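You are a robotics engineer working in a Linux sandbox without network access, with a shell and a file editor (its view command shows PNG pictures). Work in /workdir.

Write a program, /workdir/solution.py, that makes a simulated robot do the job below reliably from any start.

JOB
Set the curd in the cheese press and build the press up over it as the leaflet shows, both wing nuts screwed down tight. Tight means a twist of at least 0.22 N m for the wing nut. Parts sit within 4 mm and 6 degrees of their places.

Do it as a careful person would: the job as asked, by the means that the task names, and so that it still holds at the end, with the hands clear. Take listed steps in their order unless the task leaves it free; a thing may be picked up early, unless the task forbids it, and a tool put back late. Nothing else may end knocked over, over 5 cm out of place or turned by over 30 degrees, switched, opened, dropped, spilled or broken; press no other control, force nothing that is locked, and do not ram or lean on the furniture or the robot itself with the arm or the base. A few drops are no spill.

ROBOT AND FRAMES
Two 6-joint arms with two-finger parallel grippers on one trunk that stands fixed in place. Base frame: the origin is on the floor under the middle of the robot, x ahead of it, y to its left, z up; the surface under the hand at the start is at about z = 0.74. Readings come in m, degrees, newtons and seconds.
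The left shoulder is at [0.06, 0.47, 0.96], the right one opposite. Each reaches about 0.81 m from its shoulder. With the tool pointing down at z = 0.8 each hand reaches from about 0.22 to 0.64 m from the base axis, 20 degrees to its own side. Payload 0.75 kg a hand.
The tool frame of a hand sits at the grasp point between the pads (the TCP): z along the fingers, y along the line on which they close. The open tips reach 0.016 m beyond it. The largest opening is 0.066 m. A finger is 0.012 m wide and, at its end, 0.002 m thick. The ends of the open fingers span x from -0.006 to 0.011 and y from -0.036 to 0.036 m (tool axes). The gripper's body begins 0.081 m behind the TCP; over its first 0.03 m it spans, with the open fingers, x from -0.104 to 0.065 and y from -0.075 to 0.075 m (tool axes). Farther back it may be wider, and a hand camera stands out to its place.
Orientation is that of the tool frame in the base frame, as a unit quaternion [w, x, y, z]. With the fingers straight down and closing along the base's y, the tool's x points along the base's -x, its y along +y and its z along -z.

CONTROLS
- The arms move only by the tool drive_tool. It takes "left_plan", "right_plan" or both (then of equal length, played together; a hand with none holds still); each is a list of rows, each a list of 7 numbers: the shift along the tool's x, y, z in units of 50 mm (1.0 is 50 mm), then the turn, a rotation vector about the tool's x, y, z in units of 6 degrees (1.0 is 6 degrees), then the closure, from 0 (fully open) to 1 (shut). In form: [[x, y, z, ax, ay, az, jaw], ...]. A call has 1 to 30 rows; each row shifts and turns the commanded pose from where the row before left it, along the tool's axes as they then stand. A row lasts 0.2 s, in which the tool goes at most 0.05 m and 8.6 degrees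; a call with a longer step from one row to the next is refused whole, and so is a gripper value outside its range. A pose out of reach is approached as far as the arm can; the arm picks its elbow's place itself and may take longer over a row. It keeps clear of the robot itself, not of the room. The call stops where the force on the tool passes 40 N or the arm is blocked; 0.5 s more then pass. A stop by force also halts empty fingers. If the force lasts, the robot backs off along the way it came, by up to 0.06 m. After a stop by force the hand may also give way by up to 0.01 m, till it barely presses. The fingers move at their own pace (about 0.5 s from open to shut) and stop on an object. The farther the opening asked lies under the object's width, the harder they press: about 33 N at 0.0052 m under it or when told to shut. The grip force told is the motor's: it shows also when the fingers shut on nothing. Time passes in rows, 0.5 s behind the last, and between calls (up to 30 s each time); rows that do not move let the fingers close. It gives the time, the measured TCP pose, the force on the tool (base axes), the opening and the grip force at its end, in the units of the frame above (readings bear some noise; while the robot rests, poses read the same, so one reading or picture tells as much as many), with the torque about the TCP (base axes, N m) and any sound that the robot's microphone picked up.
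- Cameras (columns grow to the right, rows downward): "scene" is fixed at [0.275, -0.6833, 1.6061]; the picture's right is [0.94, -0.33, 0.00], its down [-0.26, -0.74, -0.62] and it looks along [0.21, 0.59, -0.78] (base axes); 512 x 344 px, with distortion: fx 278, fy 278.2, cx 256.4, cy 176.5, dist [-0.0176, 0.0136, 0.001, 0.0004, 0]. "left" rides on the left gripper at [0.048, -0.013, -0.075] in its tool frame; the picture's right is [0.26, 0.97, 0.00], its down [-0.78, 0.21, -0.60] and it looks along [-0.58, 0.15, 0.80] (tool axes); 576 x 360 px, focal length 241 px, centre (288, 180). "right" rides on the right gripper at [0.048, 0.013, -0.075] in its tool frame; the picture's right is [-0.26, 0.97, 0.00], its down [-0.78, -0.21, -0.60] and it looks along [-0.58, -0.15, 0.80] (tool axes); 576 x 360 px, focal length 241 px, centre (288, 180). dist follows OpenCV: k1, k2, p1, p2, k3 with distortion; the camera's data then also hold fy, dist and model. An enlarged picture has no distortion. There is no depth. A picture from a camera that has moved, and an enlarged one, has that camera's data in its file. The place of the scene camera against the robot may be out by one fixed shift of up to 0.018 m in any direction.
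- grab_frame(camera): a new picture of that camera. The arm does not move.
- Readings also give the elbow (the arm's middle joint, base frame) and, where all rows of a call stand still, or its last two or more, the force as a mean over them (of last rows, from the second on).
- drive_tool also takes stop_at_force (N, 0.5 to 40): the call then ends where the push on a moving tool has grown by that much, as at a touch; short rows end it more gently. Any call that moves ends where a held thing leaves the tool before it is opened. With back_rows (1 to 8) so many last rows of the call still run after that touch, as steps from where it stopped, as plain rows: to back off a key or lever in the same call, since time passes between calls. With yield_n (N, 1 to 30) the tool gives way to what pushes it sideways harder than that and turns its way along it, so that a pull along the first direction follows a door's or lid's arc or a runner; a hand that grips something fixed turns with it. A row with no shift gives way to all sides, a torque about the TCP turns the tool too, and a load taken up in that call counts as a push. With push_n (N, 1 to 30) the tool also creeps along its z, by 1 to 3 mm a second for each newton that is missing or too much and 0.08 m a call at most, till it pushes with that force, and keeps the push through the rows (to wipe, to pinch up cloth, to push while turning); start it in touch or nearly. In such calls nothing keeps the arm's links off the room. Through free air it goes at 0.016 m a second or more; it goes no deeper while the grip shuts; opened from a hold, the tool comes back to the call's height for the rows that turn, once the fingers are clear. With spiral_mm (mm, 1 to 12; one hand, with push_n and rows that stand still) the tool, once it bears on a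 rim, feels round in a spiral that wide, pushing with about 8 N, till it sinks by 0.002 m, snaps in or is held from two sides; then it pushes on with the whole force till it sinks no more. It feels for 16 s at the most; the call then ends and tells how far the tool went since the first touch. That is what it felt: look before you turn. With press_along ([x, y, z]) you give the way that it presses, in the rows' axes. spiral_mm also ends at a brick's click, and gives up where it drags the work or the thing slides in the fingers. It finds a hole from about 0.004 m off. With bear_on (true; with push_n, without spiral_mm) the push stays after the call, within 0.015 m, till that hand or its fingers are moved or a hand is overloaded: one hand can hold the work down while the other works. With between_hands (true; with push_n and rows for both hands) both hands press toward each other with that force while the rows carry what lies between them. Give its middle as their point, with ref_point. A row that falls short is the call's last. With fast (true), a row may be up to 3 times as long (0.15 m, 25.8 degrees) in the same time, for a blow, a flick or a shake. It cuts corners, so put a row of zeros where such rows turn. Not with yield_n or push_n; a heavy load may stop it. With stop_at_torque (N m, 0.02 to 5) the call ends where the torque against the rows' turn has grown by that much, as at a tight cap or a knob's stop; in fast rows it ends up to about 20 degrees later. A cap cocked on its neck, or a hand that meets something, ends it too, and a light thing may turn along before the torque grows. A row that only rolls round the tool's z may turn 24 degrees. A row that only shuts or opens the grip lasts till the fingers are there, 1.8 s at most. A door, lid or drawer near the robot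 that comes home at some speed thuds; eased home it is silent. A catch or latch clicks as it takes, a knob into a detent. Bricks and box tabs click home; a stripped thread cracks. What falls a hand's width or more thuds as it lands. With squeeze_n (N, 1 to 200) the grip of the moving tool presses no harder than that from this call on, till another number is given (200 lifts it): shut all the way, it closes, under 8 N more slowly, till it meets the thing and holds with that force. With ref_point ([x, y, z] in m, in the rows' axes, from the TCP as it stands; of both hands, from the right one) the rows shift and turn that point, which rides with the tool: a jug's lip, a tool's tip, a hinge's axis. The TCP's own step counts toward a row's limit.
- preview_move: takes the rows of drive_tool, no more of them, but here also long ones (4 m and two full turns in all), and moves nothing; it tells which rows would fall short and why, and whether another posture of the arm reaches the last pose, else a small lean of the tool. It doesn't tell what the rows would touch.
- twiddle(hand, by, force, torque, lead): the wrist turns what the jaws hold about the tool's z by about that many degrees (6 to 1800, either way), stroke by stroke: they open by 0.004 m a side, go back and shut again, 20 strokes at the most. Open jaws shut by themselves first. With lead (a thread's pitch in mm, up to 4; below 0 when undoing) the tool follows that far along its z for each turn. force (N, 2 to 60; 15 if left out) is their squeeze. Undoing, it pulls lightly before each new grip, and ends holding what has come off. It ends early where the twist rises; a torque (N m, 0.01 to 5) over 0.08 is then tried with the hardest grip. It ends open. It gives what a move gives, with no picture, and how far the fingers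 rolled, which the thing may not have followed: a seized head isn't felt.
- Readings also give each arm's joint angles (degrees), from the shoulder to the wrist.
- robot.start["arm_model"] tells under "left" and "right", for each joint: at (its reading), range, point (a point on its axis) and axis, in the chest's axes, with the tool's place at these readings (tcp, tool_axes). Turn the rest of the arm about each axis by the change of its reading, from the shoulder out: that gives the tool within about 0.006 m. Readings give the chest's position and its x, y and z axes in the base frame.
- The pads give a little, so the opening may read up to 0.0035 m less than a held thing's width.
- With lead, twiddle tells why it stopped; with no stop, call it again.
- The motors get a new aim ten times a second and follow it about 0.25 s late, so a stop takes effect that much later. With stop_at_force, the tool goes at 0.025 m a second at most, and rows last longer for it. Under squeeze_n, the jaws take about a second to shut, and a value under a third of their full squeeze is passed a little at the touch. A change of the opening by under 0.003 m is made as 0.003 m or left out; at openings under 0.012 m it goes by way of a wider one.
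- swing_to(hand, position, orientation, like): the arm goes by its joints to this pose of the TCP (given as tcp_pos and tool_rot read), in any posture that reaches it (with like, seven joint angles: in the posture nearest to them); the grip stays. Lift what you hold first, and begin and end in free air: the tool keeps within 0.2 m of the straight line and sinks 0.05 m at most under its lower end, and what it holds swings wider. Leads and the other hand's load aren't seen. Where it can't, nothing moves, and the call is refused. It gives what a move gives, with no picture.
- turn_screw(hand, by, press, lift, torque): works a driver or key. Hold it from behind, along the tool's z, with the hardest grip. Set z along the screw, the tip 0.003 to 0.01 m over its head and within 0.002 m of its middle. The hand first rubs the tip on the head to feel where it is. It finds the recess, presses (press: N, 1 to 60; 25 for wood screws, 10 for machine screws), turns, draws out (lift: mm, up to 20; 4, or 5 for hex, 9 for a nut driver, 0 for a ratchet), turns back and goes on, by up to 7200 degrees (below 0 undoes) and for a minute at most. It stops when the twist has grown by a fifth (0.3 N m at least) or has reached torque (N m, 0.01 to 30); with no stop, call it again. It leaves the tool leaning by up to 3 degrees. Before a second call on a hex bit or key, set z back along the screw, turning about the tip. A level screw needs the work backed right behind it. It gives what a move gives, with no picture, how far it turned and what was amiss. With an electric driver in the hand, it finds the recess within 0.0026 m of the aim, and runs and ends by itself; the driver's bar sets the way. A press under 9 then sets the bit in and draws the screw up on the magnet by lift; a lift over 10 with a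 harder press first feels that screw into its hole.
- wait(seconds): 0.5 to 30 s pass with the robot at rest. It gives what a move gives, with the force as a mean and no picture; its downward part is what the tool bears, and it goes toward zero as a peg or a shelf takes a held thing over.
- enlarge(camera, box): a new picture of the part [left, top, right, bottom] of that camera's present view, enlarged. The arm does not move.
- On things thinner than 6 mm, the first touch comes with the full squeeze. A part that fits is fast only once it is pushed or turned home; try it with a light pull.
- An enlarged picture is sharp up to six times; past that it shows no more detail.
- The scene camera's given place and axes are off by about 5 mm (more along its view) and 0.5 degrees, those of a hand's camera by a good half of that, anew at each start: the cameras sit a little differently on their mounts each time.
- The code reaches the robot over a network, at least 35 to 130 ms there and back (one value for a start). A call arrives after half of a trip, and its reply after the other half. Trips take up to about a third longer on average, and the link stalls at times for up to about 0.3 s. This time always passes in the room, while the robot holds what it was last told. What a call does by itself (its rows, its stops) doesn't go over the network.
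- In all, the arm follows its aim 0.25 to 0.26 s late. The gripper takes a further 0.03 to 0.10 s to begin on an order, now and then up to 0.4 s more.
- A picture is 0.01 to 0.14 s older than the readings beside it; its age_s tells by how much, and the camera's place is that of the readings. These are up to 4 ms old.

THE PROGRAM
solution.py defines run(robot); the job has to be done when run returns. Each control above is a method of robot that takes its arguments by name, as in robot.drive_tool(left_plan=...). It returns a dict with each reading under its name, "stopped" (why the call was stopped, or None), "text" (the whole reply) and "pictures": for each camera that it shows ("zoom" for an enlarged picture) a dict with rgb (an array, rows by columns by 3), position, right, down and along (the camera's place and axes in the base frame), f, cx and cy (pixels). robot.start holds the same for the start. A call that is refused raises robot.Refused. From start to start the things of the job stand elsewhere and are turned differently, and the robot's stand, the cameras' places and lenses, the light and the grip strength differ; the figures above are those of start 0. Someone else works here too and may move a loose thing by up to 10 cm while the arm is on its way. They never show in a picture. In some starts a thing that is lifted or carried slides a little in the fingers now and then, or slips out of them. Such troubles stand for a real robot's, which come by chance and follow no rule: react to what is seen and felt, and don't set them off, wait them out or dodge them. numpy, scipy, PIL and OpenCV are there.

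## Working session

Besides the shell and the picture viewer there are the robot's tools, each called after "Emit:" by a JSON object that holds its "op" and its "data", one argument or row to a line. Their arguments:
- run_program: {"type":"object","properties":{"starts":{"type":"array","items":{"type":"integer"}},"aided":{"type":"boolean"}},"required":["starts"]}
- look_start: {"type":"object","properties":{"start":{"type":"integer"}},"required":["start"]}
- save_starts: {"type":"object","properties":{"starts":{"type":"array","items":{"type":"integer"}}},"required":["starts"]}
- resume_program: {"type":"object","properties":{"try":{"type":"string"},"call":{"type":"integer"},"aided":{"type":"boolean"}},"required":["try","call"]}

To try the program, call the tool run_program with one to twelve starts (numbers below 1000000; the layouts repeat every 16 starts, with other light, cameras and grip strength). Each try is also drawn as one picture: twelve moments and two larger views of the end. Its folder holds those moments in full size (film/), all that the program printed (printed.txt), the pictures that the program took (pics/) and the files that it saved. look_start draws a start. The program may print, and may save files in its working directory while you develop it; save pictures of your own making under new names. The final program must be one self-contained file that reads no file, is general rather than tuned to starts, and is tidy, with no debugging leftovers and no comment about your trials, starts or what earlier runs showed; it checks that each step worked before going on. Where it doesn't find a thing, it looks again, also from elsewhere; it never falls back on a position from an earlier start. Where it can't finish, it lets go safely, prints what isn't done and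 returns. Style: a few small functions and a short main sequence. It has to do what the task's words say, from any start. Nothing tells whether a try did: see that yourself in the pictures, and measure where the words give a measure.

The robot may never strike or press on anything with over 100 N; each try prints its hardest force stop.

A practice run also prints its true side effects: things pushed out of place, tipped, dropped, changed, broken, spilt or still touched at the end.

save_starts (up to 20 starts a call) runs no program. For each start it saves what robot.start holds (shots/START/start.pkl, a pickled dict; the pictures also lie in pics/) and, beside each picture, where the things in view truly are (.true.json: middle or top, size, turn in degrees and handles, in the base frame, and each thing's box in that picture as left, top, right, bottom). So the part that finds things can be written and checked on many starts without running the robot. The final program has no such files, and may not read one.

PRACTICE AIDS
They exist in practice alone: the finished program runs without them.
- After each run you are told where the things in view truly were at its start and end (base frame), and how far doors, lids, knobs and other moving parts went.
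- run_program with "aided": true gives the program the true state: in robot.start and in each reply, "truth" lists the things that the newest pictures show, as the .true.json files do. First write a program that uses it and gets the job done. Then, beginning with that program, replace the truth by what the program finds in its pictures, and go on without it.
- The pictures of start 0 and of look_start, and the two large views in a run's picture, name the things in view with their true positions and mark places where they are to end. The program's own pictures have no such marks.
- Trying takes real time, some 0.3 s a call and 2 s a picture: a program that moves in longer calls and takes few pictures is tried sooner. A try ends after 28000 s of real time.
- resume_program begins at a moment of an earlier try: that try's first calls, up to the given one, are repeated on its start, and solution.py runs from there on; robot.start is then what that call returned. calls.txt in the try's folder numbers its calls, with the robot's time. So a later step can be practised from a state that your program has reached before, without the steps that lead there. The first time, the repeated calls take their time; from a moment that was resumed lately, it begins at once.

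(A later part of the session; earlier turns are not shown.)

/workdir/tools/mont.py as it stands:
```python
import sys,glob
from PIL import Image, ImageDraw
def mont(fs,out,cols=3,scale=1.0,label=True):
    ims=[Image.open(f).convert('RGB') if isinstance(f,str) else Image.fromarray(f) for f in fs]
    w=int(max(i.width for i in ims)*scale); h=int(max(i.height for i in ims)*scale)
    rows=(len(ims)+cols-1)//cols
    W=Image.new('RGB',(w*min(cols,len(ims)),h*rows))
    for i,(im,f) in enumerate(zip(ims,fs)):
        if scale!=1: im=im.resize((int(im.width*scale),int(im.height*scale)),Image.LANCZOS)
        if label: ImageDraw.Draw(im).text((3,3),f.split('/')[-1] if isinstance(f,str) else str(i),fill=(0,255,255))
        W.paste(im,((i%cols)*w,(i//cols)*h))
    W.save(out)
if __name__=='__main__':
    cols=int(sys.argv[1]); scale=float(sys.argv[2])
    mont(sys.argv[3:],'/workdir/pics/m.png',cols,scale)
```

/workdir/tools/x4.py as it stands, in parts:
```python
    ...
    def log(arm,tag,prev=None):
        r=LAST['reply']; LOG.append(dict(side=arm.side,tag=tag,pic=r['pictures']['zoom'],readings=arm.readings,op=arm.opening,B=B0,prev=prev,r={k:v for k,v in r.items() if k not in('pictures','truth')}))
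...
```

Emit:
{"op": "run_program", "data": {
  "starts": [3,5,13,6],
  "aided": true
}}

```text
start 3: the program ran to its end; ended at 846 s after 526 calls; force stops 1, the hardest at 40 N; side effects: none; picture: runs/020_start3/film.png
truly, at the start (base frame, m): press base middle [0.393, 0.031, 0.857], turned -93.0 degrees; whey dish middle [0.28, 0.263, 0.752], turned -91.0 degrees; curd hoop middle [0.58, 0.236, 0.777], turned 161.0 degrees; round follower middle [0.522, 0.427, 0.756], turned 103.0 degrees; pusher block middle [0.325, 0.443, 0.762], turned 125.0 degrees; cross bar middle [0.269, -0.268, 0.749], turned -86.0 degrees; coil spring middle [0.579, -0.141, 0.76], turned -81.0 degrees; coil spring middle [0.232, 0.04, 0.76], turned 133.0 degrees; cross bar middle [0.351, -0.269, 0.749], turned -96.0 degrees; brass washer middle [0.487, -0.249, 0.757], turned -90.0 degrees; brass washer middle [0.487, -0.304, 0.757], turned -90.0 degrees; wing nut middle [0.529, -0.194, 0.748], turned 144.0 degrees; wing nut middle [0.568, -0.353, 0.748], turned 42.0 degrees; press parts board middle [0.463, -0.228, 0.751], turned -90.0 degrees; leaflet middle [0.73, -0.301, 0.873], turned -88.0 degrees
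truly, at the end (base frame, m): press base middle [0.393, 0.032, 0.857], turned -93.0 degrees; whey dish middle [0.393, 0.033, 0.778], turned 43.0 degrees; curd hoop middle [0.393, 0.034, 0.807], turned 102.0 degrees; round follower middle [0.394, 0.034, 0.834], turned 56.0 degrees; pusher block middle [0.394, 0.033, 0.854], turned 86.0 degrees; cross bar middle [0.393, 0.031, 0.886], turned 87.0 degrees; cross bar middle [0.393, 0.031, 0.944], turned 87.0 degrees; brass washer middle [0.399, -0.049, 0.954], turned -60.0 degrees; wing nut middle [0.194, -0.015, 0.748], turned -64.0 degrees; wing nut middle [0.388, -0.063, 0.973], turned 177.0 degrees; press parts board middle [0.455, -0.233, 0.751], turned -81.0 degrees

.
.
.
.
.
.
.
.
.
.
.
.
.
.
.
.
.
.
.
.
.
.
.
.
.
.
.
.
.
.
.
.
.
.
.
.
.
.
.
.
.
.
.
.
.
.
.
.
.
.
.
.
.
.
.
.
.
.
.
.
.
.
.
.
.
.
.
.
.
.
.
.
.
.
.
.
.
.
.
.
.
.
.
.
.
.
.
.
.
.
.
.
.
.
.
.
.
.
.
.
.
.
.
.
.
.
.
.
.
.
.
.
.
.
.
.
.
.
.
.
.
.
.
.
.
.
.
.
.
.
.
.
.
.
.
.
.
.
.
.
.
.
.
.
.
.
.
.
.
.
.
.
.
.
.
.
.
.
.
.
.
.
.
.
.
.
.
.
.
.
.
.
.
.
.
.
.
.
.
.
.
.
.
.
.
.
.
.
.
.
.
.
.
.
.
.
.
.
.
.
.
.
.
.
.
.
.
.
.
.
.
.
.
.
.
.
.
.
.
.
.
.
.
.
.
.
.
.
.
.
.
.
.
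.
.
.
.
.
.
.
.
.
.
.
.
.
.
.
.
.
.
.
.
.
.
.
.
.
.
.
.
.
.
.
.
.
.
.
.
.
.
.
.
.
.
.
.
.
.
.
.
.
.
.
.
.
.
.
.
.
.
.
.
.
.
.
.
.
.
.
.
.
.
.
.
.
.
.
.
.
.
.
.
.
.
.
.
.
.
.
.
.
.
.
.
.
.
.
.
.
.
.
.
.
.
.
.
.
.
.
.
.
.
.
.
.
.
.
.
.
.
.
.
.
.
.
.
.
.
.
.
.
.
.
.
.
.
.
.
.
.
.
.
.
.
.
.
.
.
.
.
.
.
.
.
.
.
.
.
.
.
.
.
.
.
.
.
.
.
.
.
.
.
.
.
.
.
.
.
.
.
.
.
.
.
.
.
.
.
.
.
.
.
.
.
.
.
.
.
.
.
.
.
.
.
.
.
.
.
.
.
.
.
.
.
.
.
.
.
.
.
.
.
.
.
.
.
.
.
.
.
.
.
.
.
.
.
.
.
.
.
.
.
.
.
.
.
.
.
.
.
.
.
.
.
.
.
.
.
.
.
.
.
.
.
.
.
.
.
.
.
.
.
.
.
.
.
.
.
.
.
.
.
.
.
.
.
.
.
.
.
.
.
.
.
.
.
.
.
.
.
.
.
.
.
.
.
.
.
.
.
.
.
.
.
.
.
.
.
.
.
.
.
.
.
.
.
.
.
.
.
.
.
.
.
.
.
.
.
.
.
.
.
.
.
.
.
.
.
.
.
.
.
.
.
.
.
.
.
.
.
.
.
.
.
.
.
.
.
.
.
.
.
.
.
.
.
.
.
.
.
.
.
.
.
.
.
.
.
.
.
.
.
.
.
.
.
.
.
.
.
.
.
.
.
.
.
.
.
.
.
.
.
.
.
.
.
.
.
.
.
.
.
.
.
.
.
.
.
.
.
.
.
.
.
.
.
.
.
.
.
.
.
.
.
.
.
.
.
.
.
.
.
.
.
.
.
.
.
.
.
.
.
.
.
.
.
.
.
.
.
.
.
.
.
.
.
.
.
.
.
.
.
.
.
.
.
.
.
.
.
.
.
.
.
.
.
.
.
.
.
.
.
.
.
.
.
.
.
.
.
.
.
.
.
.
.
.
.
.
.
.
.
.
.
.
.
.
.
.
.
.
.
.
.
.
.
.
.
.
.
.
.
.
.
.
.
.
.
.
.
.
.
.
.
.
.
.
.
.
.
.
.
.
.
.
.
.
.
.
.
.
.
.
.
.
.
.
.
.
.
.
.
.
.
.
.
.
.
.
.
.
.
.
.
.
.
.
.
.
.
.
.
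.
.
.
.
.
.
.
.
.
.
.
.
.
.
.
.
.
.
.
.
.
.
.
.
.
.
.
.
.
.
.
.
.
.
.
.
.
.
.
.
.
.
.
.
.
.
.
.
.
.
.
.
.
.
.
.
.
.
.
.
.
.
.
.
.
.
.
.
.
.
.
.
.
.
.
.
.
.
.
.
.
.
.
.
.
.
.
.
.
.
.
.
.
.
.
.
.
.
.
.
.
.
.
.
.
.
.
.
.
.
.
.
.
.
.
.
.
.
.
.
.
.
.
.
.
.
.
.
.
.
.
.
.
.
.
.
.
.
.
.
.
.
.
.
.
.
.
.
.
.
.
.
.
.
.
.
.
.
.
.
.
.
.
.
.
.
.
.
.
.
.
.
.
.
.
.
.
.
.
.
.
.
.
.
.
.
.
.
.
.
.
.
.
.
.
.
.
.
.
.
.
.
.
.
.
.
.
.
.
.
.
.
.
.
.
.
.
.
.
.
.
.
.
.
.
.
.
.
.
.
.
.
.
.
.
.
.
.
.
.
.
.
.
.
.
.
.
.
.
.
.
.
.
.
.
.
.
.
.
.
.
.
.
.
.
.
.
.
.
.
.
.
.
.
.
.
.
.
.
.
.
.
.
.
.
.
.
.
.
.
.
.
.
.
.
.
.
.
.
.
.
.
.
.
.
.
.
.
.
.
.
.
.
.
.
.
.
.
.
.
.
.
.
.
.
.
.
.
.
.
.
.
.
.
.
.
.
.
.
.
.
.
.
.
.
.
.
.
.
.
.
.
.
.
.
.
.
.
.
.
.
.
.
.
.
.
.
.
.
.
.
.
.
.
.
.
.
.
.
.
.
.
.
.
.
.
.
.
.
.
.
.
.
.
.
.
.
.
.
.
.
.
.
.
.
.
.
.
.
.
.
.
.
.
.
.

start 5: the program ran to its end; ended at 783 s after 432 calls; force stops 0; side effects: cheese washer1 is still touched; picture: runs/020_start5/film.png
truly, at the start (base frame, m): press base middle [0.424, 0.018, 0.857], turned -88.0 degrees; whey dish middle [0.303, 0.245, 0.752], turned -90.0 degrees; curd hoop middle [0.554, 0.229, 0.777], turned -97.0 degrees; round follower middle [0.508, 0.378, 0.756], turned 179.0 degrees; pusher block middle [0.303, 0.407, 0.762], turned -141.0 degrees; cross bar middle [0.249, -0.256, 0.749], turned 110.0 degrees; coil spring middle [0.24, 0.002, 0.76], turned 114.0 degrees; coil spring middle [0.551, -0.268, 0.76], turned 60.0 degrees; cross bar middle [0.353, -0.301, 0.749], turned -88.0 degrees; brass washer middle [0.49, -0.305, 0.757], turned -90.0 degrees; brass washer middle [0.49, -0.36, 0.757], turned -90.0 degrees; wing nut middle [0.512, -0.189, 0.756], turned -140.0 degrees; wing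 nut middle [0.549, -0.407, 0.748], turned -112.0 degrees; press parts board middle [0.465, -0.285, 0.751], turned -90.0 degrees; leaflet middle [0.711, -0.237, 0.873], turned -82.0 degrees
truly, at the end (base frame, m): press base middle [0.444, -0.153, 0.857], turned -97.0 degrees; whey dish middle [0.443, -0.155, 0.778], turned 23.0 degrees; curd hoop middle [0.443, -0.156, 0.807], turned -112.0 degrees; round follower middle [0.442, -0.157, 0.834], turned 130.0 degrees; pusher block middle [0.442, -0.157, 0.854], turned -82.0 degrees; cross bar middle [0.443, -0.153, 0.886], turned 83.0 degrees; coil spring middle [0.433, -0.248, 0.915], turned 74.0 degrees; cross bar middle [0.443, -0.154, 0.944], turned 84.0 degrees; brass washer middle [0.32, -0.43, 1.074], turned 137.0 degrees; wing nut middle [0.499, -0.322, 0.756], turned -160.0 degrees; wing nut middle [0.549, -0.407, 0.748], turned -112.0 degrees; press parts board middle [0.445, -0.405, 0.751], turned -97.0 degrees

.
.
.
.
.
.
.
.
.
.
.
.
.
.
.
.
.
.
.
.
.
.
.
.
.
.
.
.
.
.
.
.
.
.
.
.
.
.
.
.
.
.
.
.
.
.
.
.
.
.
.
.
.
.
.
.
.
.
.
.
.
.
.
.
.
.
.
.
.
.
.
.
.
.
.
.
.
.
.
.
.
.
.
.
.
.
.
.
.
.
.
.
.
.
.
.
.
.
.
.
.
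.
.
.
.
.
.
.
.
.
.
.
.
.
.
.
.
.
.
.
.
.
.
.
.
.
.
.
.
.
.
.
.
.
.
.
.
.
.
.
.
.
.
.
.
.
.
.
.
.
.
.
.
.
.
.
.
.
.
.
.
.
.
.
.
.
.
.
.
.
.
.
.
.
.
.
.
.
.
.
.
.
.
.
.
.
.
.
.
.
.
.
.
.
.
.
.
.
.
.
.
.
.
.
.
.
.
.
.
.
.
.
.
.
.
.
.
.
.
.
.
.
.
.
.
.
.
.
.
.
.
.
.
.
.
.
.
.
.
.
.
.
.
.
.
.
.
.
.
.
.
.
.
.
.
.
.
.
.
.
.
.
.
.
.
.
.
.
.
.
.
.
.
.
.
.
.
.
.
.
.
.
.
.
.
.
.
.
.
.
.
.
.
.
.
.
.
.
.
.
.
.
.
.
.
.
.
.
.
.
.
.
.
.
.
.
.
.
.
.
.
.
.
.
.
.
.
.
.
.
.
.
.
.
.
.
.
.
.
.
.
.
.
.
.
.
.
.
.
.
.
.
.
.
.
.
.
.
.
.
.
.
.
.
.
.
.
.
.
.
.
.
.
.
.
.
.
.
.
.
.
.
.
.
.
.
.
.
.
.
.
.
.
.
.
.
.
.
.
.
.
.
.
.
.
.
.
.
.
.
.
.
.
.
.
.
.
.
.
.
.
.
.
.
.
.
.
.
.
.
.
.
.
.
.
.
.
.
.
.
.
.
.
.
.
.
.
.
.
.
.
.
.
.
.
.
.
.
.
.
.
.
.
.
.
.
.
.
.
.
.
.
.
.
.
.
.
.
.
.
.
.
.
.
.
.
.
.
.
.
.
.
.
.
.
.
.
.
.
.
.
.
.
.
.
.
.
.
.
.
.
.
.
.
.
.
.
.
.
.
.
.
.
.
.
.
.
.
.
.
.
.
.
.
.
.
.
.
.
.
.
.
.
.
.
.
.
.
.
.
.
.
.
.
.
.
.
.
.
.
.
.
.
.
.
.
.
.
.
.
.
.
.
.
.
.
.
.
.
.
.
.
.
.
.
.
.
.
.
.
.
.
.
.
.
.
.
.
.
.
.
.
.
.
.
.
.
.
.
.
.
.
.
.
.
.
.
.
.
.
.
.
.
.
.
.
.
.
.
.
.
.
.
.
.
.
.
.
.
.
.
.
.
.
.
.
.
.
.
.
.
.
.
.
.
.
.
.
.
.
.
.
.
.
.
.
.
.
.
.
.
.
.
.
.
.
.
.
.
.
.
.
.
.
.
.
.
.
.
.
.
.
.
.
.
.
.
.
.
.
.
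.
.
.
.
.
.
.
.
.
.
.
.
.
.
.
.
.
.
.
.
.
.
.
.
.
.
.
.
.
.
.
.
.
.
.
.
.
.
.
.
.
.
.
.
.
.
.
.
.
.
.
.
.
.
.
.
.
.
.
.
.
.
.
.
.
.
.
.
.
.
.
.
.
.
.
.
.
.
.
.
.
.
.
.
.
.
.
.
.
.
.
.
.
.
.
.
.
.
.
.
.
.
.
.
.
.
.
.
.
.
.
.
.
.
.
.
.
.
.
.
.
.
.
.
.
.
.
.
.
.
.
.
.
.
.
.
.
.
.
.
.
.
.
.
.
.
.
.
.
.
.
.
.
.
.
.
.
.
.
.
.
.
.
.
.
.
.
.
.
.
.
.
.
.
.
.
.
.
.
.
.
.
.
.
.
.
.
.
.
.
.
.
.
.
.
.
.
.
.
.
.
.
.
.
.
.
.
.
.
.
.
.
.
.
.
.
.
.
.
.
.
.
.
.
.
.
.
.
.
.
.
.
.
.
.
.
.
.
.
.
.
.
.
.
.
.
.
.
.
.
.
.
.
.
.
.
.
.
.
.
.
.
.
.
.
.
.
.
.
.
.
.
.
.
.
.
.
.
.
.
.
.
.
.
.
.
.
.
.
.
.
.
.
.
.
.
.
.
.
.
.
.
.
.
.
.
.
.
.
.
.
.
.
.
.
.
.
.
.
.
.
.
.
.
.
.
.
.
.
.
.
.
.
.
.
.
.
.
.
.
.
.
.
.
.
.
.
.
.
.
.
.
.
.
.
.
.
.
.
.
.
.
.
.
.
.
.
.
.
.
.
.
.
.
.
.
.
.
.
.
.
.
.
.
.
.
.
.
.
.
.
.
.
.
.
.
.
.
.
.
.
.
.
.
.
.
.
.
.
.
.
.
.
.
.
.
.
.
.
.
.
.
.
.
.
.
.
.
.
.
.
.
.
.
.
.
.
.
.
.
.
.
.
.
.
.
.
.
.
.
.
.
.
.
.
.
.
.
.
.
.
.
.
.
.
.
.
.
.
.
.
.
.
.
.
.
.
.
.
.
.
.
.
.
.
.
.
.
.
.
.
.
.
.
.
.
.
.
.
.
.
.
.
.
.
.
.
.
.
.
.
.
.
.
.
.
.
.
.
.
.
.
.
.
.
.
.
.
.
.
.
.
.
.
.
.
.
.
.
.
.
.
.
.
.
.
.
.

start 13: the program ran to its end; ended at 568 s after 300 calls; force stops 0; side effects: none; picture: runs/020_start13/film.png
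truly, at the start (base frame, m): press base middle [0.382, -0.022, 0.857], turned 92.0 degrees; whey dish middle [0.314, 0.249, 0.752], turned -97.0 degrees; curd hoop middle [0.643, 0.228, 0.777], turned 32.0 degrees; round follower middle [0.645, 0.44, 0.756], turned -75.0 degrees; pusher block middle [0.329, 0.476, 0.762], turned -19.0 degrees; cross bar middle [0.329, -0.331, 0.749], turned -79.0 degrees; coil spring middle [0.511, 0.032, 0.76], turned 87.0 degrees; coil spring middle [0.445, -0.331, 0.757], turned -43.0 degrees; cross bar middle [0.409, -0.3, 0.749], turned -92.0 degrees; brass washer middle [0.54, -0.305, 0.757], turned -90.0 degrees; brass washer middle [0.54, -0.36, 0.757], turned -90.0 degrees; wing nut middle [0.573, 0.04, 0.748], turned -146.0 degrees; press parts board middle [0.515, -0.285, 0.751], turned -90.0 degrees
truly, at the end (base frame, m): press base middle [0.382, -0.022, 0.857], turned 92.0 degrees; whey dish middle [0.383, -0.022, 0.778], turned 30.0 degrees; curd hoop middle [0.385, -0.023, 0.807], turned -42.0 degrees; round follower middle [0.386, -0.024, 0.834], turned -134.0 degrees; pusher block middle [0.386, -0.025, 0.854], turned 16.0 degrees; cross bar middle [0.382, -0.022, 0.887], turned 92.0 degrees; coil spring middle [0.378, 0.074, 0.913], turned 98.0 degrees; coil spring middle [0.445, -0.331, 0.757], turned -43.0 degrees; cross bar middle [0.409, -0.3, 0.749], turned -92.0 degrees; brass washer middle [0.54, -0.305, 0.757], turned -90.0 degrees; brass washer middle [0.54, -0.36, 0.757], turned -90.0 degrees; wing nut middle [0.573, 0.04, 0.748], turned -146.0 degrees; wing nut middle [0.485, -0.402, 0.751], turned 120.0 degrees; press parts board middle [0.515, -0.285, 0.751], turned -90.0 degrees

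.
.
.
.
.
.
.
.
.
.
.
.
.
.
.
.
.
.
.
.
.
.
.
.
.
.
.
.
.
.
.
.
.
.
.
.
.
.
.
.
.
.
.
.
.
.
.
.
.
.
.
.
.
.
.
.
.
.
.
.
.
.
.
.
.
.
.
.
.
.
.
.
.
.
.
.
.
.
.
.
.
.
.
.
.
.
.
.
.
.
.
.
.
.
.
.
.
.
.
.
.
.
.
.
.
.
.
.
.
.
.
.
.
.
.
.
.
.
.
.
.
.
.
.
.
.
.
.
.
.
.
.
.
.
.
.
.
.
.
.
.
.
.
.
.
.
.
.
.
.
.
.
.
.
.
.
.
.
.
.
.
.
.
.
.
.
.
.
.
.
.
.
.
.
.
.
.
.
.
.
.
.
.
.
.
.
.
.
.
.
.
.
.
.
.
.
.
.
.
.
.
.
.
.
.
.
.
.
.
.
.
.
.
.
.
.
.
.
.
.
.
.
.
.
.
.
.
.
.
.
.
.
.
.
.
.
.
.
.
.
.
.
.
.
.
.
.
.
.
.
.
.
.
.
.
.
.
.
.
.
.
.
.
.
.
.
.
.
.
.
.
.
.
.
.
.
.
.
.
.
.
.
.
.
.
.
.
.
.
.
.
.
.
.
.
.
.
.
.
.
.
.
.
.
.
.
.
.
.
.
.
.
.
.
.
.
.
.
.
.
.
.
.
.
.
.
.
.
.
.
.
.
.
.
.
.
.
.
.
.
.
.
.
.
.
.
.
.
.
.
.
.
.
.
.
.
.
.
.
.
.
.
.
.
.
.
.
.
.
.
.
.
.
.
.
.
.
.
.
.
.
.
.
.
.
.
.
.
.
.
.
.
.
.
.
.
.
.
.
.
.
.
.
.
.
.
.
.
.
.
.
.
.
.
.
.
.
.
.
.
.
.
.
.
.
.
.
.
.
.
.
.
.
.
.
.
.
.
.
.
.
.
.
.
.
.
.
.
.
.
.
.
.
.
.
.
.
.
.
.
.
.
.
.
.
.
.
.
.
.
.
.
.
.
.
.
.
.
.
.
.
.
.
.
.
.
.
.
.
.
.
.
.
.
.
.
.
.
.
.
.
.
.
.
.
.
.
.
.
.
.
.
.
.
.
.
.
.
.
.
.
.
.
.
.
.
.
.
.
.
.
.
.
.
.
.
.
.
.
.
.
.
.
.
.
.
.
.
.
.
.
.
.
.
.
.
.
.
.
.
.
.
.
.
.
.
.
.
.
.
.
.
.
.
.
.
.
.
.
.
.
.
.
.
.
.
.
.
.
.
.
.
.
.
.
.
.
.
.
.
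.
.
.
.
.
.
.
.
.
.
.
.
.
.
.
.
.
.
.
.
.
.
.
.
.
.
.
.
.
.
.
.
.
.
.
.
.
.
.
.
.
.
.
.
.
.
.
.
.
.
.
.
.
.
.
.
.
.
.
.
.
.
.
.
.
.
.
.
.
.
.
.
.
.
.
.
.
.
.
.
.
.
.
.
.
.
.
.
.
.
.
.
.
.
.
.
.
.
.
.
.
.
.
.
.
.
.
.
.
.
.
.
.
.
.
.
.
.
.
.
.
.
.
.
.
.
.
.
.
.
.
.
.
.
.
.
.
.
.
.
.
.
.
.
.
.
.
.
.
.
.
.
.
.
.
.
.
.
.
.
.
.
.
.
.
.
.
.
.
.
.
.
.
.
.
.
.
.
.
.
.
.
.
.
.
.
.
.
.
.
.
.
.
.
.
.
.
.
.
.
.
.
.
.
.
.
.
.
.
.
.
.
.
.
.
.
.
.
.
.
.
.
.
.
.
.
.
.
.
.
.
.
.
.
.
.
.
.
.
.
.
.
.
.
.
.
.
.
.
.
.
.
.
.
.
.
.
.
.
.
.
.
.
.
.
.
.
.
.
.
.
.
.
.
.
.
.
.
.
.
.
.
.
.
.
.
.
.
.
.
.
.
.
.
.
.
.
.
.
.
.
.
.
.
.
.
.
.
.
.
.
.
.
.
.
.
.
.
.
.
.
.
.
.
.
.
.
.
.
.
.
.
.
.
.
.
.
.
.
.
.
.
.
.
.
.
.
.
.
.
.
.
.
.
.
.
.
.
.
.
.
.
.
.
.
.
.
.
.
.
.
.
.
.
.
.
.
.
.
.
.
.
.
.
.
.
.
.
.
.
.
.
.
.
.
.
.
.
.
.
.
.
.
.
.
.
.
.
.
.
.
.
.
.
.
.
.
.
.
.
.
.
.
.
.
.
.
.
.
.
.
.
.
.
.
.
.
.
.
.
.
.
.
.
.
.
.
.
.
.
.
.
.
.
.
.
.
.
.
.
.
.
.
.
.
.
.
.
.
.
.
.
.
.
.
.
.
.
.
.
.
.
.
.
.
.
.
.
.
.
.
.
.
.
.
.
.
.
.
.
.
.
.
.
.
.
.
.
.
.
.
.
.
.
.
.
.
.
.
.
.
.
.
.
.
.
.
.
.
.
.
.
.
.
.
.
.
.
.
.
.
.
.
.
.
.
.
.
.
.
.
.
.
.
.
.
.
.
.
.
.
.
.
.
.
.
.
.
.
.
.
.
.
.
.
.
.
.
.
.
.
.
.
.
.
.
.
.
.
.
.
.
.
.
.
.
.
.
.
.
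.
.
.
.
.
.
.
.
.
.
.
.
.
.
.
.
.
.
.
.
.
.
.
.
.
.
.
.
.
.
.
.
.
.
.
.
.
.
.
.
.
.
.
.
.
.
.
.
.

start 6: the program crashed; ended at 517 s after 294 calls; force stops 0; side effects: none; picture: runs/020_start6/film.png
truly, at the start (base frame, m): press base middle [0.422, -0.016, 0.857], turned -88.0 degrees; whey dish middle [0.301, 0.243, 0.752], turned -82.0 degrees; curd hoop middle [0.521, 0.227, 0.777], turned -126.0 degrees; round follower middle [0.55, 0.373, 0.756], turned 162.0 degrees; pusher block middle [0.283, 0.508, 0.762], turned 166.0 degrees; cross bar middle [0.255, -0.059, 0.749], turned 113.0 degrees; coil spring middle [0.419, -0.379, 0.768], turned -97.0 degrees; cross bar middle [0.329, -0.317, 0.749], turned -79.0 degrees; brass washer middle [0.49, -0.305, 0.757], turned -90.0 degrees; brass washer middle [0.49, -0.36, 0.757], turned -90.0 degrees; wing nut middle [0.532, -0.43, 0.748], turned -46.0 degrees; wing nut middle [0.549, -0.254, 0.748], turned 102.0 degrees; press parts board middle [0.465, -0.285, 0.751], turned -90.0 degrees; leaflet middle [0.741, -0.27, 0.873], turned -87.0 degrees
truly, at the end (base frame, m): press base middle [0.422, -0.016, 0.857], turned -88.0 degrees; whey dish middle [0.423, -0.015, 0.778], turned 34.0 degrees; curd hoop middle [0.423, -0.016, 0.807], turned -10.0 degrees; round follower middle [0.424, -0.017, 0.834], turned 122.0 degrees; pusher block middle [0.424, -0.017, 0.854], turned -33.0 degrees; cross bar middle [0.422, -0.016, 0.887], turned 93.0 degrees; coil spring middle [0.426, -0.111, 0.911], turned -70.0 degrees; coil spring middle [0.55, 0.088, 0.76], turned 105.0 degrees; cross bar middle [0.329, -0.317, 0.749], turned -79.0 degrees; brass washer middle [0.49, -0.305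, 0.757], turned -90.0 degrees; brass washer middle [0.49, -0.36, 0.757], turned -90.0 degrees; wing nut middle [0.532, -0.43, 0.748], turned -46.0 degrees; wing nut middle [0.549, -0.254, 0.748], turned 102.0 degrees; press parts board middle [0.465, -0.285, 0.751], turned -90.0 degrees; leaflet middle [0.741, -0.27, 0.873], turned -87.0 degrees
, 13.5]
left_elbow: [0.0079, 0.4809, 1.2611]
right_tcp_pos: [0.4252, -0.0228, 0.9314]
right_tool_rot: [-0.157, 0.699, -0.674, -0.179]
right_force: [1.9, 0.1, 3.5]
right_mean force: [5.97, 5.08, 4.21]
right_torque: [-0.25, -0.04, -0.19]
right_opening: 0.0332
right_grasp_force: 32.6
right_joint angles: [43.6, 
  o49 bar match 0.87 step [ 0.04 -0.35  0.05 -1.56  0.02 -0.42]
  felt [ -0.68  -1.22 -62.63   2.83  -1.13   0.05] [1.9 0.1 3.5] call 258
  no room
  o50 bar match 0.89 step [-0.52 -0.4   0.07 -0.2  -0.15  0.14]
  TRUTH base [0.422, -0.016, 0.857] -88.0 0 [('dish', [-1.0, 1.0, 26.0], 0), ('hoop', [0.0, 1.0, 30.0], 0), ('follower', [1.0, 2.0, 78.0], 0), ('block', [2.0, 2.0, 92.0], 0), ('bar', [1.0, -0.0, 137.0], 0)]
spring right lean 0 [ 4.  0. 37.] final call 262
  o51 spring match 0.51 step [-3.35 -0.68 -0.41 -0.09 -0.2  -0.01]
  o52 spring match 0.51 step [-1.4  -0.21 -0.03 -0.06 -0.05 -0.01]
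  opening 0.0153
  o53 spring match 0.45 step [ 1.13  1.39  0.24  1.15 -1.04 -0.03]
  o54 x3 match 0.71 step [-0.32 -0.37  0.07  0.   -0.   -0.  ]
  o55 spring match 0.59 step [ 0.94  0.51 -0.13  0.77 -1.22  0.01]
  entered [ 1.06  0.57  0.37  0.85 -1.4   0.04] [14.1 13.2  4.4] call 284
  o56 spring match 0.62 step [ 0.15  0.05 -0.32 -0.11 -0.16 -0.  ]
  lowered 13 [ 0.26 -0.18  1.44  0.33 -0.47 -0.1 ] [-5.7 -3.9 -1.7]
  o57 spring match 0.61 step [ 0.14  0.07 -0.33 -0.15 -0.01  0.  ]
  lowered 26 [ 0.97  0.13 -1.19  0.11 -0.14 -0.24] [2.5 3.9 3. ]
  o58 spring match 0.62 step [ 0.08  0.01 -0.17 -0.12  0.01  0.  ]
  lowered 39 [ 1.4   0.27 10.88  0.74 -0.9  -0.01] [8.5 8.6 7.9]
  o59 spring match 0.47 step [ 1.64  1.19  0.2  -0.06  0.33  0.  ]
  TRUTH base [0.422, -0.016, 0.857] -88.0 0 [('dish', [-1.0, 1.0, 26.0], 0), ('hoop', [0.0, 1.0, 30.0], 0), ('follower', [1.0, 2.0, 78.0], 0), ('block', [1.0, 2.0, 92.0], 0), ('bar', [0.0, 0.0, 132.0], 3), ('spring', [95.0, 1.0, 151.0], 2)]
Traceback (most recent call last):
  File "solution.py", line 1120, in run
    checkpoint(bench,'step',step=k); fit_part(bench,STEPS[k]); report(robot); k+=1
                                     ~~~~~~~~^^^^^^^^^^^^^^^^
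  File "solution.py", line 998, in fit_part
    thing = next(thing for thing in bench.things if thing.kind == step.kind and not thing.fitted)
StopIteration
```

```bash
cd /workdir; sed -i "s/; print('.\\\\n'\*2000)//" tools/x7.py; tail -2 tools/x7.py; cat >> tools/dbg.py <<'E'
_print=print
def print(*a):
    with open('log.txt','a') as f: _print(*a,file=f)
E
grep -v '^\.$' runs/020_start3/printed.txt | grep -v -E '^(left_|right_|time|chest)' | awk '/^bar/{f=1} f' | grep -v -E '^  o[0-9]+ ' | sed -e "s/TRUTH base \(.*\) \[('dish'.*('block', [^)]*)/TRUTH \1/" | cut -c1-330
```

```text
    for arm in bench.arms: park(bench,arm)
    report(robot); print(CALLS,time.time()-t0)
bar right lean 20 [32.  0. 19.] final call 194
  opening 0.0331
  entered [ 1.3   1.16  7.13 -0.53 -0.21 -0.36] [ 9.8 12.5  5.3] call 213
  STOPPED call 214 drive_tool stopped in row 2 (right hand): it sank and bears again, or is held from two sides; the commanded pose is now the measured one
  FELT time: 411.4
  felt [ -1.84   1.24 -14.72   4.78  -0.95  -0.27] [-0.8 -1.8 -0.7] call 215
  entered [-0.89 -0.14  2.57  0.08 -0.    0.05] [6.2 8.4 0.7] call 227
  lowered 14 [-0.36  0.65 -0.6  -0.04  0.06 -0.11] [0.8 2.1 3. ]
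  lowered 28 [-0.69  0.62 -0.01  0.    0.19 -0.18] [0.8 3.1 2.9]
  lowered 41 [-0.69 -0.05 -0.07  0.07  0.04 -0.04] [0.5 1.8 3.4]
  lowered 55 [-0.56 -0.14  0.28  0.09  0.17 -0.17] [0.2 0.9 2.7]
  lowered 69 [-0.36 -0.74 -0.35  0.1   0.49 -0.11] [0.1 1.9 3.2]
  lowered 83 [-0.25 -0.26 -1.91 -0.33  0.56 -0.07] [0.8 0.  2.5]
  no room
  TRUTH [0.393, 0.032, 0.857] -93.0 0, ('bar', [-1.0, -1.0, 137.0], 0)]
spring right lean 20 [ 0.  0. 38.] final call 243
  opening 0.0156
  entered [ 0.82  0.57  2.11  0.78 -0.26 -0.17] [2.4 4.3 3.9] call 258
  lowered 13 [ 0.62  0.65  4.28  0.53 -0.69  0.18] [2.4 2.9 4. ]
  lowered 26 [-0.04  1.57  2.01  0.65  0.05  0.  ] [-0.9 -0.5  1.4]
  lowered 39 [ 1.36  1.24  3.49  0.35 -0.49 -0.18] [3.2 3.1 4. ]
  lowered 52 [ 1.44  1.35  4.    0.21 -0.24 -0.2 ] [2.2 3.3 3.7]
  lowered 65 [ 1.28  1.8   4.09  0.57 -0.2  -0.41] [1.6 3.4 3.6]
  lowered 78 [ 2.06  2.51  4.75  1.46 -0.62 -0.33] [1.7 3.4 4.5]
  TRUTH [0.393, 0.032, 0.857] -93.0 0, ('bar', [0.0, -1.0, 132.0], 3), ('spring', [95.0, -0.0, 151.0], 2)]
spring left lean 0 [ 4.  0. 37.] final call 274
  opening 0.0156
  entered [ 0.85  0.49  2.27 -0.13 -0.18 -0.09] [ 11.1 -10.6   3.2] call 293
  lowered 13 [ 1.71 -0.31  0.29  0.73  0.71 -0.02] [ 1.7 -0.7  3.8]
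  lowered 26 [ 1.26 -0.64  1.2  -0.1   0.26 -0.15] [ 11.1 -11.6   1.5]
  lowered 39 [ 1.86 -0.95  9.79 -0.13  0.08 -0.18] [ 8.4 -7.6  8.7]
  TRUTH [0.393, 0.032, 0.857] -93.0 0, ('bar', [0.0, -1.0, 137.0], 0), ('spring', [95.0, -0.0, 155.0], 0), ('spring', [-95.0, 0.0, 155.0], 0)]
bar right lean 20 [-25.   0.  21.] final call 303
  opening 0.0331
  entered [ 0.63  0.64  7.18  0.08 -0.59  0.06] [13.  15.3  4.2] call 325
  STOPPED call 326 drive_tool stopped in row 2 (right hand): it sank and bears again, or is held from two sides; the commanded pose is now the measured one
  FELT time: 544.5
  felt [ -1.42  -0.33 -19.79   0.05  -0.73   0.26] [-0.4 -1.4 -1. ] call 327
  lowered 38 [-0.85 -0.33 11.7   0.09 -0.43  0.28] [ 1.7  0.5 15.5]
  TRUTH [0.393, 0.032, 0.857] -93.0 0, ('bar', [0.0, -1.0, 137.0], 0), ('spring', [95.0, -0.0, 155.0], 0), ('bar', [-1.0, -1.0, 206.0], 0)]
washer right lean 0 [ 4.  0. 14.] final call 333
  opening 0.023
  entered [ 0.45  0.84  8.18 -0.24  0.01 -0.02] [10.1 13.4  8.3] call 351
  FELT time: 587.0
  felt [ 5.37  5.59 -0.54  0.68 -1.   -0.41] [-3.7 -5.1 11.7] call 353
  lowered 10 [ 5.04  5.32  2.5   1.45 -1.65 -0.47] [14.6 16.6 14.6]
  lowered 20 [ 5.38  5.42 13.01  2.68 -2.25 -0.6 ] [ 9.6  9.5 29.5]
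  STOPPED call 358 drive_tool stopped in row 1 (right hand): the force on the tool passed its limit at 40 N (the readings are from after the stop); the commanded pose is now the measured one
  TRUTH [0.393, 0.032, 0.857] -93.0 0, ('bar', [0.0, -1.0, 129.0], 4), ('bar', [0.0, -0.0, 188.0], 4), ('washer', [82.0, 10.0, 207.0], 4)]
washer right lean 50 [-7.  0. 12.] final call 361
  opening 0.0246
  entered [ 0.81  3.39  7.91  0.21 -0.    0.35] [3.7 6.  8.2] call 384
  STOPPED call 385 drive_tool stopped in row 2 (right hand): it sank and bears again, or is held from two sides; the commanded pose is now the measured one
  FELT time: 628.8
  felt [ 3.64  5.06  2.52  0.28 -0.12  0.04] [2.9 5.1 1.4] call 386
  lowered 10 [ 1.24  1.99  4.75  0.96 -0.32 -0.2 ] [ 8.9 14.5  0.4]
  lowered 20 [ 1.63  2.26 14.99  1.31 -0.52  0.03] [ 1.3  0.2 10.4]
  TRUTH [0.393, 0.032, 0.857] -93.0 0, ('bar', [0.0, -1.0, 137.0], 0), ('bar', [1.0, 0.0, 195.0], 0), ('washer', [81.0, 9.0, 213.0], 0), ('washer', [-96.0, -0.0, 220.0], 36)]
nut right lean 90 [18.  4.  6.] via call 394
  opening 0.0105
  set [ 0.58  0.74  0.27  0.14 -0.15  0.12] [ 1.1 -0.1  3. ]
nut right lean 40 [11.  0. 22.] final call 411
  STOPPED call 422 drive_tool stopped in row 3 (right hand): the held thing left the tool; the commanded pose is now the measured one
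TROUBLE the nut slipped out of the fingers
  refound nut [ 0.34 -0.31  0.75] 90.0
nut right lean 70 [13.  0. 16.] final call 431
  opening 0.0398
  entered [ 0.76  1.31  8.4  -0.56 -0.04  0.55] [-2.  -2.1  9. ] call 457
  STOPPED call 458 drive_tool stopped in row 2 (right hand): it sank and bears again, or is held from two sides; the commanded pose is now the measured one
  FELT time: 728.7
  felt [ 0.77 -0.86 -1.21 -1.96  0.02  0.84] [-1.5 -0.8 -0.7] call 459
  lowered 10 [ 1.01 -1.14  2.47 -1.59 -0.09 -0.29] [1.7 0.7 5.8]
  TRUTH [0.393, 0.032, 0.857] -93.0 0, ('bar', [1.0, 0.0, 137.0], 0), ('bar', [1.0, 0.0, 195.0], 0), ('washer', [81.0, 10.0, 213.0], 0), ('washer', [-95.0, 0.0, 220.0], 35), ('nut', [95.0, -0.0, 223.0], 0)]
nut right lean 50 [-7.  0. 26.] final call 465
  opening 0.039
  STOPPED call 476 drive_tool stopped in row 25 (right hand): the held thing left the tool; the commanded pose is now the measured one
  SOUND call 476 ['heard: thud']
TROUBLE the nut slipped out of the fingers
  refound nut [ 0.24 -0.02  0.75] 90.0
nut left lean 80 [12.  0. 14.] final call 485
TROUBLE the fingers missed the nut
  refound nut [ 0.21 -0.01  0.75] 90.0
TROUBLE no hand can take the nut to its place
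TROUBLE no hand can take the nut to its place
  TRUTH [0.393, 0.032, 0.857] -93.0 0, ('bar', [1.0, 0.0, 137.0], 0), ('bar', [1.0, 0.0, 195.0], 0), ('washer', [81.0, 10.0, 213.0], 0), ('washer', [-95.0, 0.0, 220.0], 35), ('nut', [95.0, -0.0, 223.0], 0)]
[526] 884.7761845588684
```

```bash
cd /workdir; cat > tools/lg.sh <<'E'
#!/bin/bash
# lg.sh RUN PATTERN : log from the first line that matches, without overlays
f=/workdir/runs/$1/log.txt; [ -f $f ] || f=/workdir/runs/$1/printed.txt
grep -v '^\.$' $f | grep -v -E '^(left_|right_|time|chest)' | awk "/$2/{f=1} f" | grep -v -E "${3:-^  o[0-9]+ }" | sed -e "s/TRUTH base \(.*\) \[('dish'.*('block', [^)]*)/TRUTH \1/" -e 's/; the commanded pose is now the measured one//' -e 's/drive_tool stopped//' | cut -c1-260
E
chmod +x tools/lg.sh; tools/lg.sh 020_start5 '^bar' ; echo; tools/lg.sh 020_start13 '^bar'; tools/lg.sh 020_start6 '^bar' | head -8
```

```text
bar right lean 30 [ 8.  0. 17.] final call 196
  opening 0.0331
  entered [ 0.06  0.03 -1.74 -0.04 -0.09 -0.14] [14.6 15.8  1.7] call 212
  lowered 14 [-0.24  0.14  1.6  -0.08 -0.07  0.02] [10.5 13.1  2. ]
  lowered 28 [ 0.43  0.52  5.88  1.27 -0.2  -0.05] [10.6 11.3  3.9]
  TRUTH [0.424, 0.018, 0.857] -88.0 0, ('bar', [0.0, -0.0, 189.0], 5)]
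spring right lean 10 [ 2.  0. 38.] final call 220
  opening 0.0165
  entered [ 1.38 -0.15  0.43  0.12 -0.22  0.03] [10.2 12.4  2.4] call 237
  lowered 13 [-0.05 -0.27  2.33 -0.26 -0.21 -0.14] [9.5 9.3 2.9]
  lowered 26 [ 0.57  0.46  1.94  0.37 -0.13 -0.15] [10.3 13.2  3.5]
  lowered 39 [ 1.7   0.78 13.34  0.7  -0.92 -0.06] [ 1.2  1.3 15.6]
  TRUTH [0.424, 0.018, 0.857] -88.0 0, ('bar', [0.0, -0.0, 186.0], 5), ('spring', [95.0, 1.0, 206.0], 5)]
spring right lean 50 [-5.  0. 37.] final call 247
  opening 0.0151
  entered [ 1.64 -2.16  6.52 -2.93  1.34 -0.08] [0.9 1.8 5.2] call 265
  STOPPED call 266  in row 2 (right hand): it sank and bears again, or is held from two sides
  FELT time: 497.2
  felt [  2.77   3.82 -11.91  -2.52   1.21  -1.06] [-1.7 -1.2 -1.1] call 267
  lowered 26 [-1.4   5.49  8.9   1.57 -0.67 -0.03] [11.  19.7  1.2]
  TRUTH [0.421, 0.019, 0.857] -86.0 0, ('bar', [1.0, -1.0, 137.0], 0), ('spring', [94.0, -1.0, 206.0], 0), ('spring', [-95.0, 1.0, 155.0], 0)]
bar right lean 30 [ 8.  0. 17.] final call 273
  opening 0.0331
  entered [ 1.5   1.08 10.48  1.89 -0.65 -0.08] [9.5 9.2 6.3] call 293
  STOPPED call 294  in row 2 (right hand): it sank and bears again, or is held from two sides
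  FELT time: 541.2
  felt [ 0.74  1.56  2.71  6.82 -0.75 -0.38] [-5.8 -6.5 -2.3] call 295
  entered [ 0.47  1.47  5.22  4.28 -0.08 -0.33] [11.6 14.3  4.4] call 300
  STOPPED call 301  in row 2 (right hand): it sank and bears again, or is held from two sides
  FELT time: 562.4
  felt [ -0.5    1.24 -18.86  -0.04  -0.29   0.84] [ 9.1 10.4  7.2] call 302
  lowered 38 [-0.1   1.11 12.41  0.05 -0.97  0.64] [9.3 9.6 7.9]
  TRUTH [0.423, 0.017, 0.857] -87.0 0, ('bar', [-0.0, -1.0, 137.0], 0), ('spring', [94.0, -1.0, 155.0], 0), ('spring', [-95.0, -0.0, 155.0], 0), ('bar', [-2.0, 1.0, 206.0], 0)]
washer right lean 10 [ 2.  0. 14.] final call 308
  opening 0.0232
  entered [-0.28 -0.43  0.78 -0.68  1.06 -0.14] [9.  9.7 1.8] call 328
  lowered 10 [-0.18 -0.1   3.36  0.31 -0.14 -0.15] [8.9 9.3 3.5]
  lowered 20 [ 0.07 -0.04 13.33  0.89 -0.91 -0.02] [-0.1  0.2 17.2]
  TRUTH [0.423, 0.017, 0.857] -87.0 0, ('bar', [-0.0, -1.0, 137.0], 0), ('spring', [94.0, -1.0, 155.0], 0), ('spring', [-95.0, -0.0, 155.0], 0), ('bar', [-2.0, 0.0, 206.0], 0), ('washer', [94.0, 0.0, 224.0], 0)]
washer right lean 50 [-7.  0. 12.] final call 336
  opening 0.0232
  entered [ 0.91  2.27  7.78  0.91 -0.57 -0.01] [-2.  -4.1  4.9] call 353
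  FELT time: 639.9
  felt [ 1.15 -2.78  7.74 -2.57  0.73  0.21] [-3.7 -6.6  4. ] call 355
  entered [-0.35  1.95  7.56  0.61 -0.43  0.08] [-0.5  0.5  7.2] call 367
  FELT time: 666.6
  felt [-0.47  5.98  7.15 -0.6   0.01 -0.34] [-4.5 -9.2  6.4] call 369
  entered [ 2.96  0.67  7.42  0.25 -0.27 -0.72] [-0.2 -1.2 11.3] call 381
  FELT time: 693.1
  felt [ 3.55  1.95  7.44 -1.03  0.08 -1.26] [ -4.  -10.5   6.4] call 383
  entered [ 0.83  1.99  7.32 -0.15 -0.2  -0.03] [-0.7 -1.9 15.8] call 395
  FELT time: 719.6
  felt [ 0.31  4.8   7.2  -2.44  1.26 -1.44] [-4.1 -8.7  7.1] call 397
  entered [ 0.98  0.63  7.07 -0.1   0.11 -0.16] [-0.1  1.  16.5] call 409
  FELT time: 746.2
  felt [ 1.36  2.89  6.9  -2.83  1.5  -1.2 ] [-5.  -9.9  7.1] call 411
  entered [-0.54  2.61  7.14 -0.56 -0.7   0.68] [ 0.7  0.  13.6] call 423
  FELT time: 772.8
  felt [-0.61  6.27  6.92 -2.71  0.52 -0.51] [-5.4 -9.8  7. ] call 425
TROUBLE the washer did not go in
  TRUTH [0.444, -0.153, 0.857] -97.0 0, ('bar', [0.0, -1.0, 137.0], 0), ('spring', [-95.0, -2.0, 155.0], 0), ('bar', [1.0, -1.0, 195.0], 0), ('washer', [95.0, -0.0, 213.0], 0)]
[432] 1018.4431488513947


bar right lean 10 [ 5.  0. 20.] final call 194
  opening 0.0331
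  entered [-0.16  0.35 -0.13  0.13 -0.16  0.11] [11.6 15.3  2. ] call 211
  lowered 14 [ 0.29  0.38 -0.19 -0.05 -0.06  0.17] [2.1 4.6 2.8]
  lowered 28 [-0.02 -0.26  2.34  0.02 -0.17  0.02] [ 9.  13.4  0.5]
  lowered 41 [ 0.67 -0.11 15.54 -0.3  -0.8   0.  ] [-3.4 -3.4 13.9]
  TRUTH [0.382, -0.022, 0.857] 92.0 0, ('bar', [-1.0, -1.0, 206.0], 0)]
spring left lean 20 [ 0.  0. 38.] final call 221
  opening 0.0156
  entered [ 2.02 -0.77  5.66 -1.57 -1.34  0.09] [ 6.1 -9.6  3.4] call 240
  FELT time: 483.1
  felt [  2.76  -2.21 -63.9   -1.5   -0.94   0.06] [-0.2 -2.2  3.5] call 242
  lowered 78 [ 2.19 -1.56 -3.1  -0.61 -0.37  0.04] [-1.8 -0.2  2.6]
  TRUTH [0.382, -0.022, 0.857] 92.0 0, ('bar', [0.0, 0.0, 134.0], 2), ('spring', [96.0, 1.0, 153.0], 0)]
spring right lean 20 [ 0.  0. 38.] final call 248
TROUBLE the spring is not where it was
spring right lean 20 [ 0.  0. 38.] final call 259
TROUBLE the spring is not where it was
spring right lean 20 [ 0.  0. 38.] final call 269
TROUBLE the spring is not where it was
spring right lean 20 [ 0.  0. 38.] final call 279
TROUBLE the spring is not where it was
spring right lean 20 [ 0.  0. 38.] final call 289
TROUBLE the spring is not where it was
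  TRUTH [0.382, -0.022, 0.857] 92.0 0, ('bar', [0.0, 0.0, 134.0], 2), ('spring', [96.0, 1.0, 153.0], 0)]
[300] 512.921662569046

bar right lean 20 [ 0.  0. 21.] final call 218
  opening 0.0341
  STOPPED call 229  in row 1 (right hand): the held thing left the tool
TROUBLE the bar slipped out of the fingers
bar right lean 20 [ 0.  0. 21.] final call 236
  opening 0.0332
  entered [ 0.47  0.16  7.23  0.34 -0.43 -0.11] [12.8 13.   5.5] call 256
  FELT time: 478.6
```

```bash
cd /workdir; tools/lg.sh 020_start3 '^washer' NONE | head -26 | cut -c1-120; ls runs/020_start3/o*washer* | tr '\n' ' '
```

```text
washer right lean 0 [ 4.  0. 14.] final call 333
  o88 washer match 0.86 step [ 0.11 -1.59  0.78 -0.   -0.06 -0.  ]
  o89 washer match 0.90 step [-0.23  0.08  0.48 -0.01 -0.06 -0.  ]
  opening 0.023
  o90 washer match 0.76 step [-0.37 -0.24 -0.7  -0.1   0.01 -0.04]
  o91 x3 match 0.32 step [-0.37  0.76 -0.   -0.   -0.   -0.  ]
  o92 washer match 0.64 step [-0.    0.   -0.28 -1.04  0.61 -0.  ]
  entered [ 0.45  0.84  8.18 -0.24  0.01 -0.02] [10.1 13.4  8.3] call 351
  FELT time: 587.0
  o93 washer match 0.33 step [-0.99 -1.45 -1.09 -0.24  0.17 -0.01]
  felt [ 5.37  5.59 -0.54  0.68 -1.   -0.41] [-3.7 -5.1 11.7] call 353
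  o94 washer match 0.35 step [-0.02  0.06 -0.14  0.15 -0.09 -0.02]
  lowered 10 [ 5.04  5.32  2.5   1.45 -1.65 -0.47] [14.6 16.6 14.6]
  o95 washer match 0.34 step [ 0.06  0.13 -0.09  0.54 -0.37 -0.01]
  lowered 20 [ 5.38  5.42 13.01  2.68 -2.25 -0.6 ] [ 9.6  9.5 29.5]
  STOPPED call 358  in row 1 (right hand): the force on the tool passed its limit at 40 N (the readings are from after t
  o96 washer match -0.01 step [-0.48 -0.48 -0.13  0.    0.01  0.  ]
  TRUTH [0.393, 0.032, 0.857] -93.0 0, ('bar', [0.0, -1.0, 129.0], 4), ('bar', [0.0, -0.0, 188.0], 4), ('washer', [82.0,
washer right lean 50 [-7.  0. 12.] final call 361
  o97 washer match 0.86 step [ 4.38 -2.58  0.18  0.1   0.    0.  ]
  o98 washer match 0.92 step [ 0.16 -0.38  0.02  0.07 -0.04 -0.  ]
  opening 0.0246
  o99 washer match 0.86 step [ 0.11  0.1   0.35 -0.3  -0.08 -0.  ]
  o100 x3 match 0.41 step [-1.25 -0.77 -0.97 -0.   -0.    0.  ]
  o101 washer match 0.90 step [-0.1  -0.09  0.05 -0.95  0.6  -0.  ]
  entered [ 0.81  3.39  7.91  0.21 -0.    0.35] [3.7 6.  8.2] call 384
runs/020_start3/o088_washer.jpg runs/020_start3/o089_washer.jpg runs/020_start3/o090_washer.jpg runs/020_start3/o092_washer.jpg runs/020_start3/o093_washer.jpg runs/020_start3/o094_washer.jpg runs/020_start3/o095_washer.jpg runs/020_start3/o096_washer.jpg runs/020_start3/o097_washer.jpg runs/020_start3/o098_washer.jpg runs/020_start3/o099_washer.jpg runs/020_start3/o101_washer.jpg runs/020_start3/o102_washer.jpg runs/020_start3/o103_washer.jpg runs/020_start3/o104_washer.jpg runs/020_start3/o105_washer.jpg 
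```

```bash
cd /workdir; python3 tools/mont.py 3 0.9 runs/020_start3/o0{90,91,92,93,99}_*.jpg runs/020_start3/o10{0,1,2,3}_*.jpg
```

```text
(no output)
```

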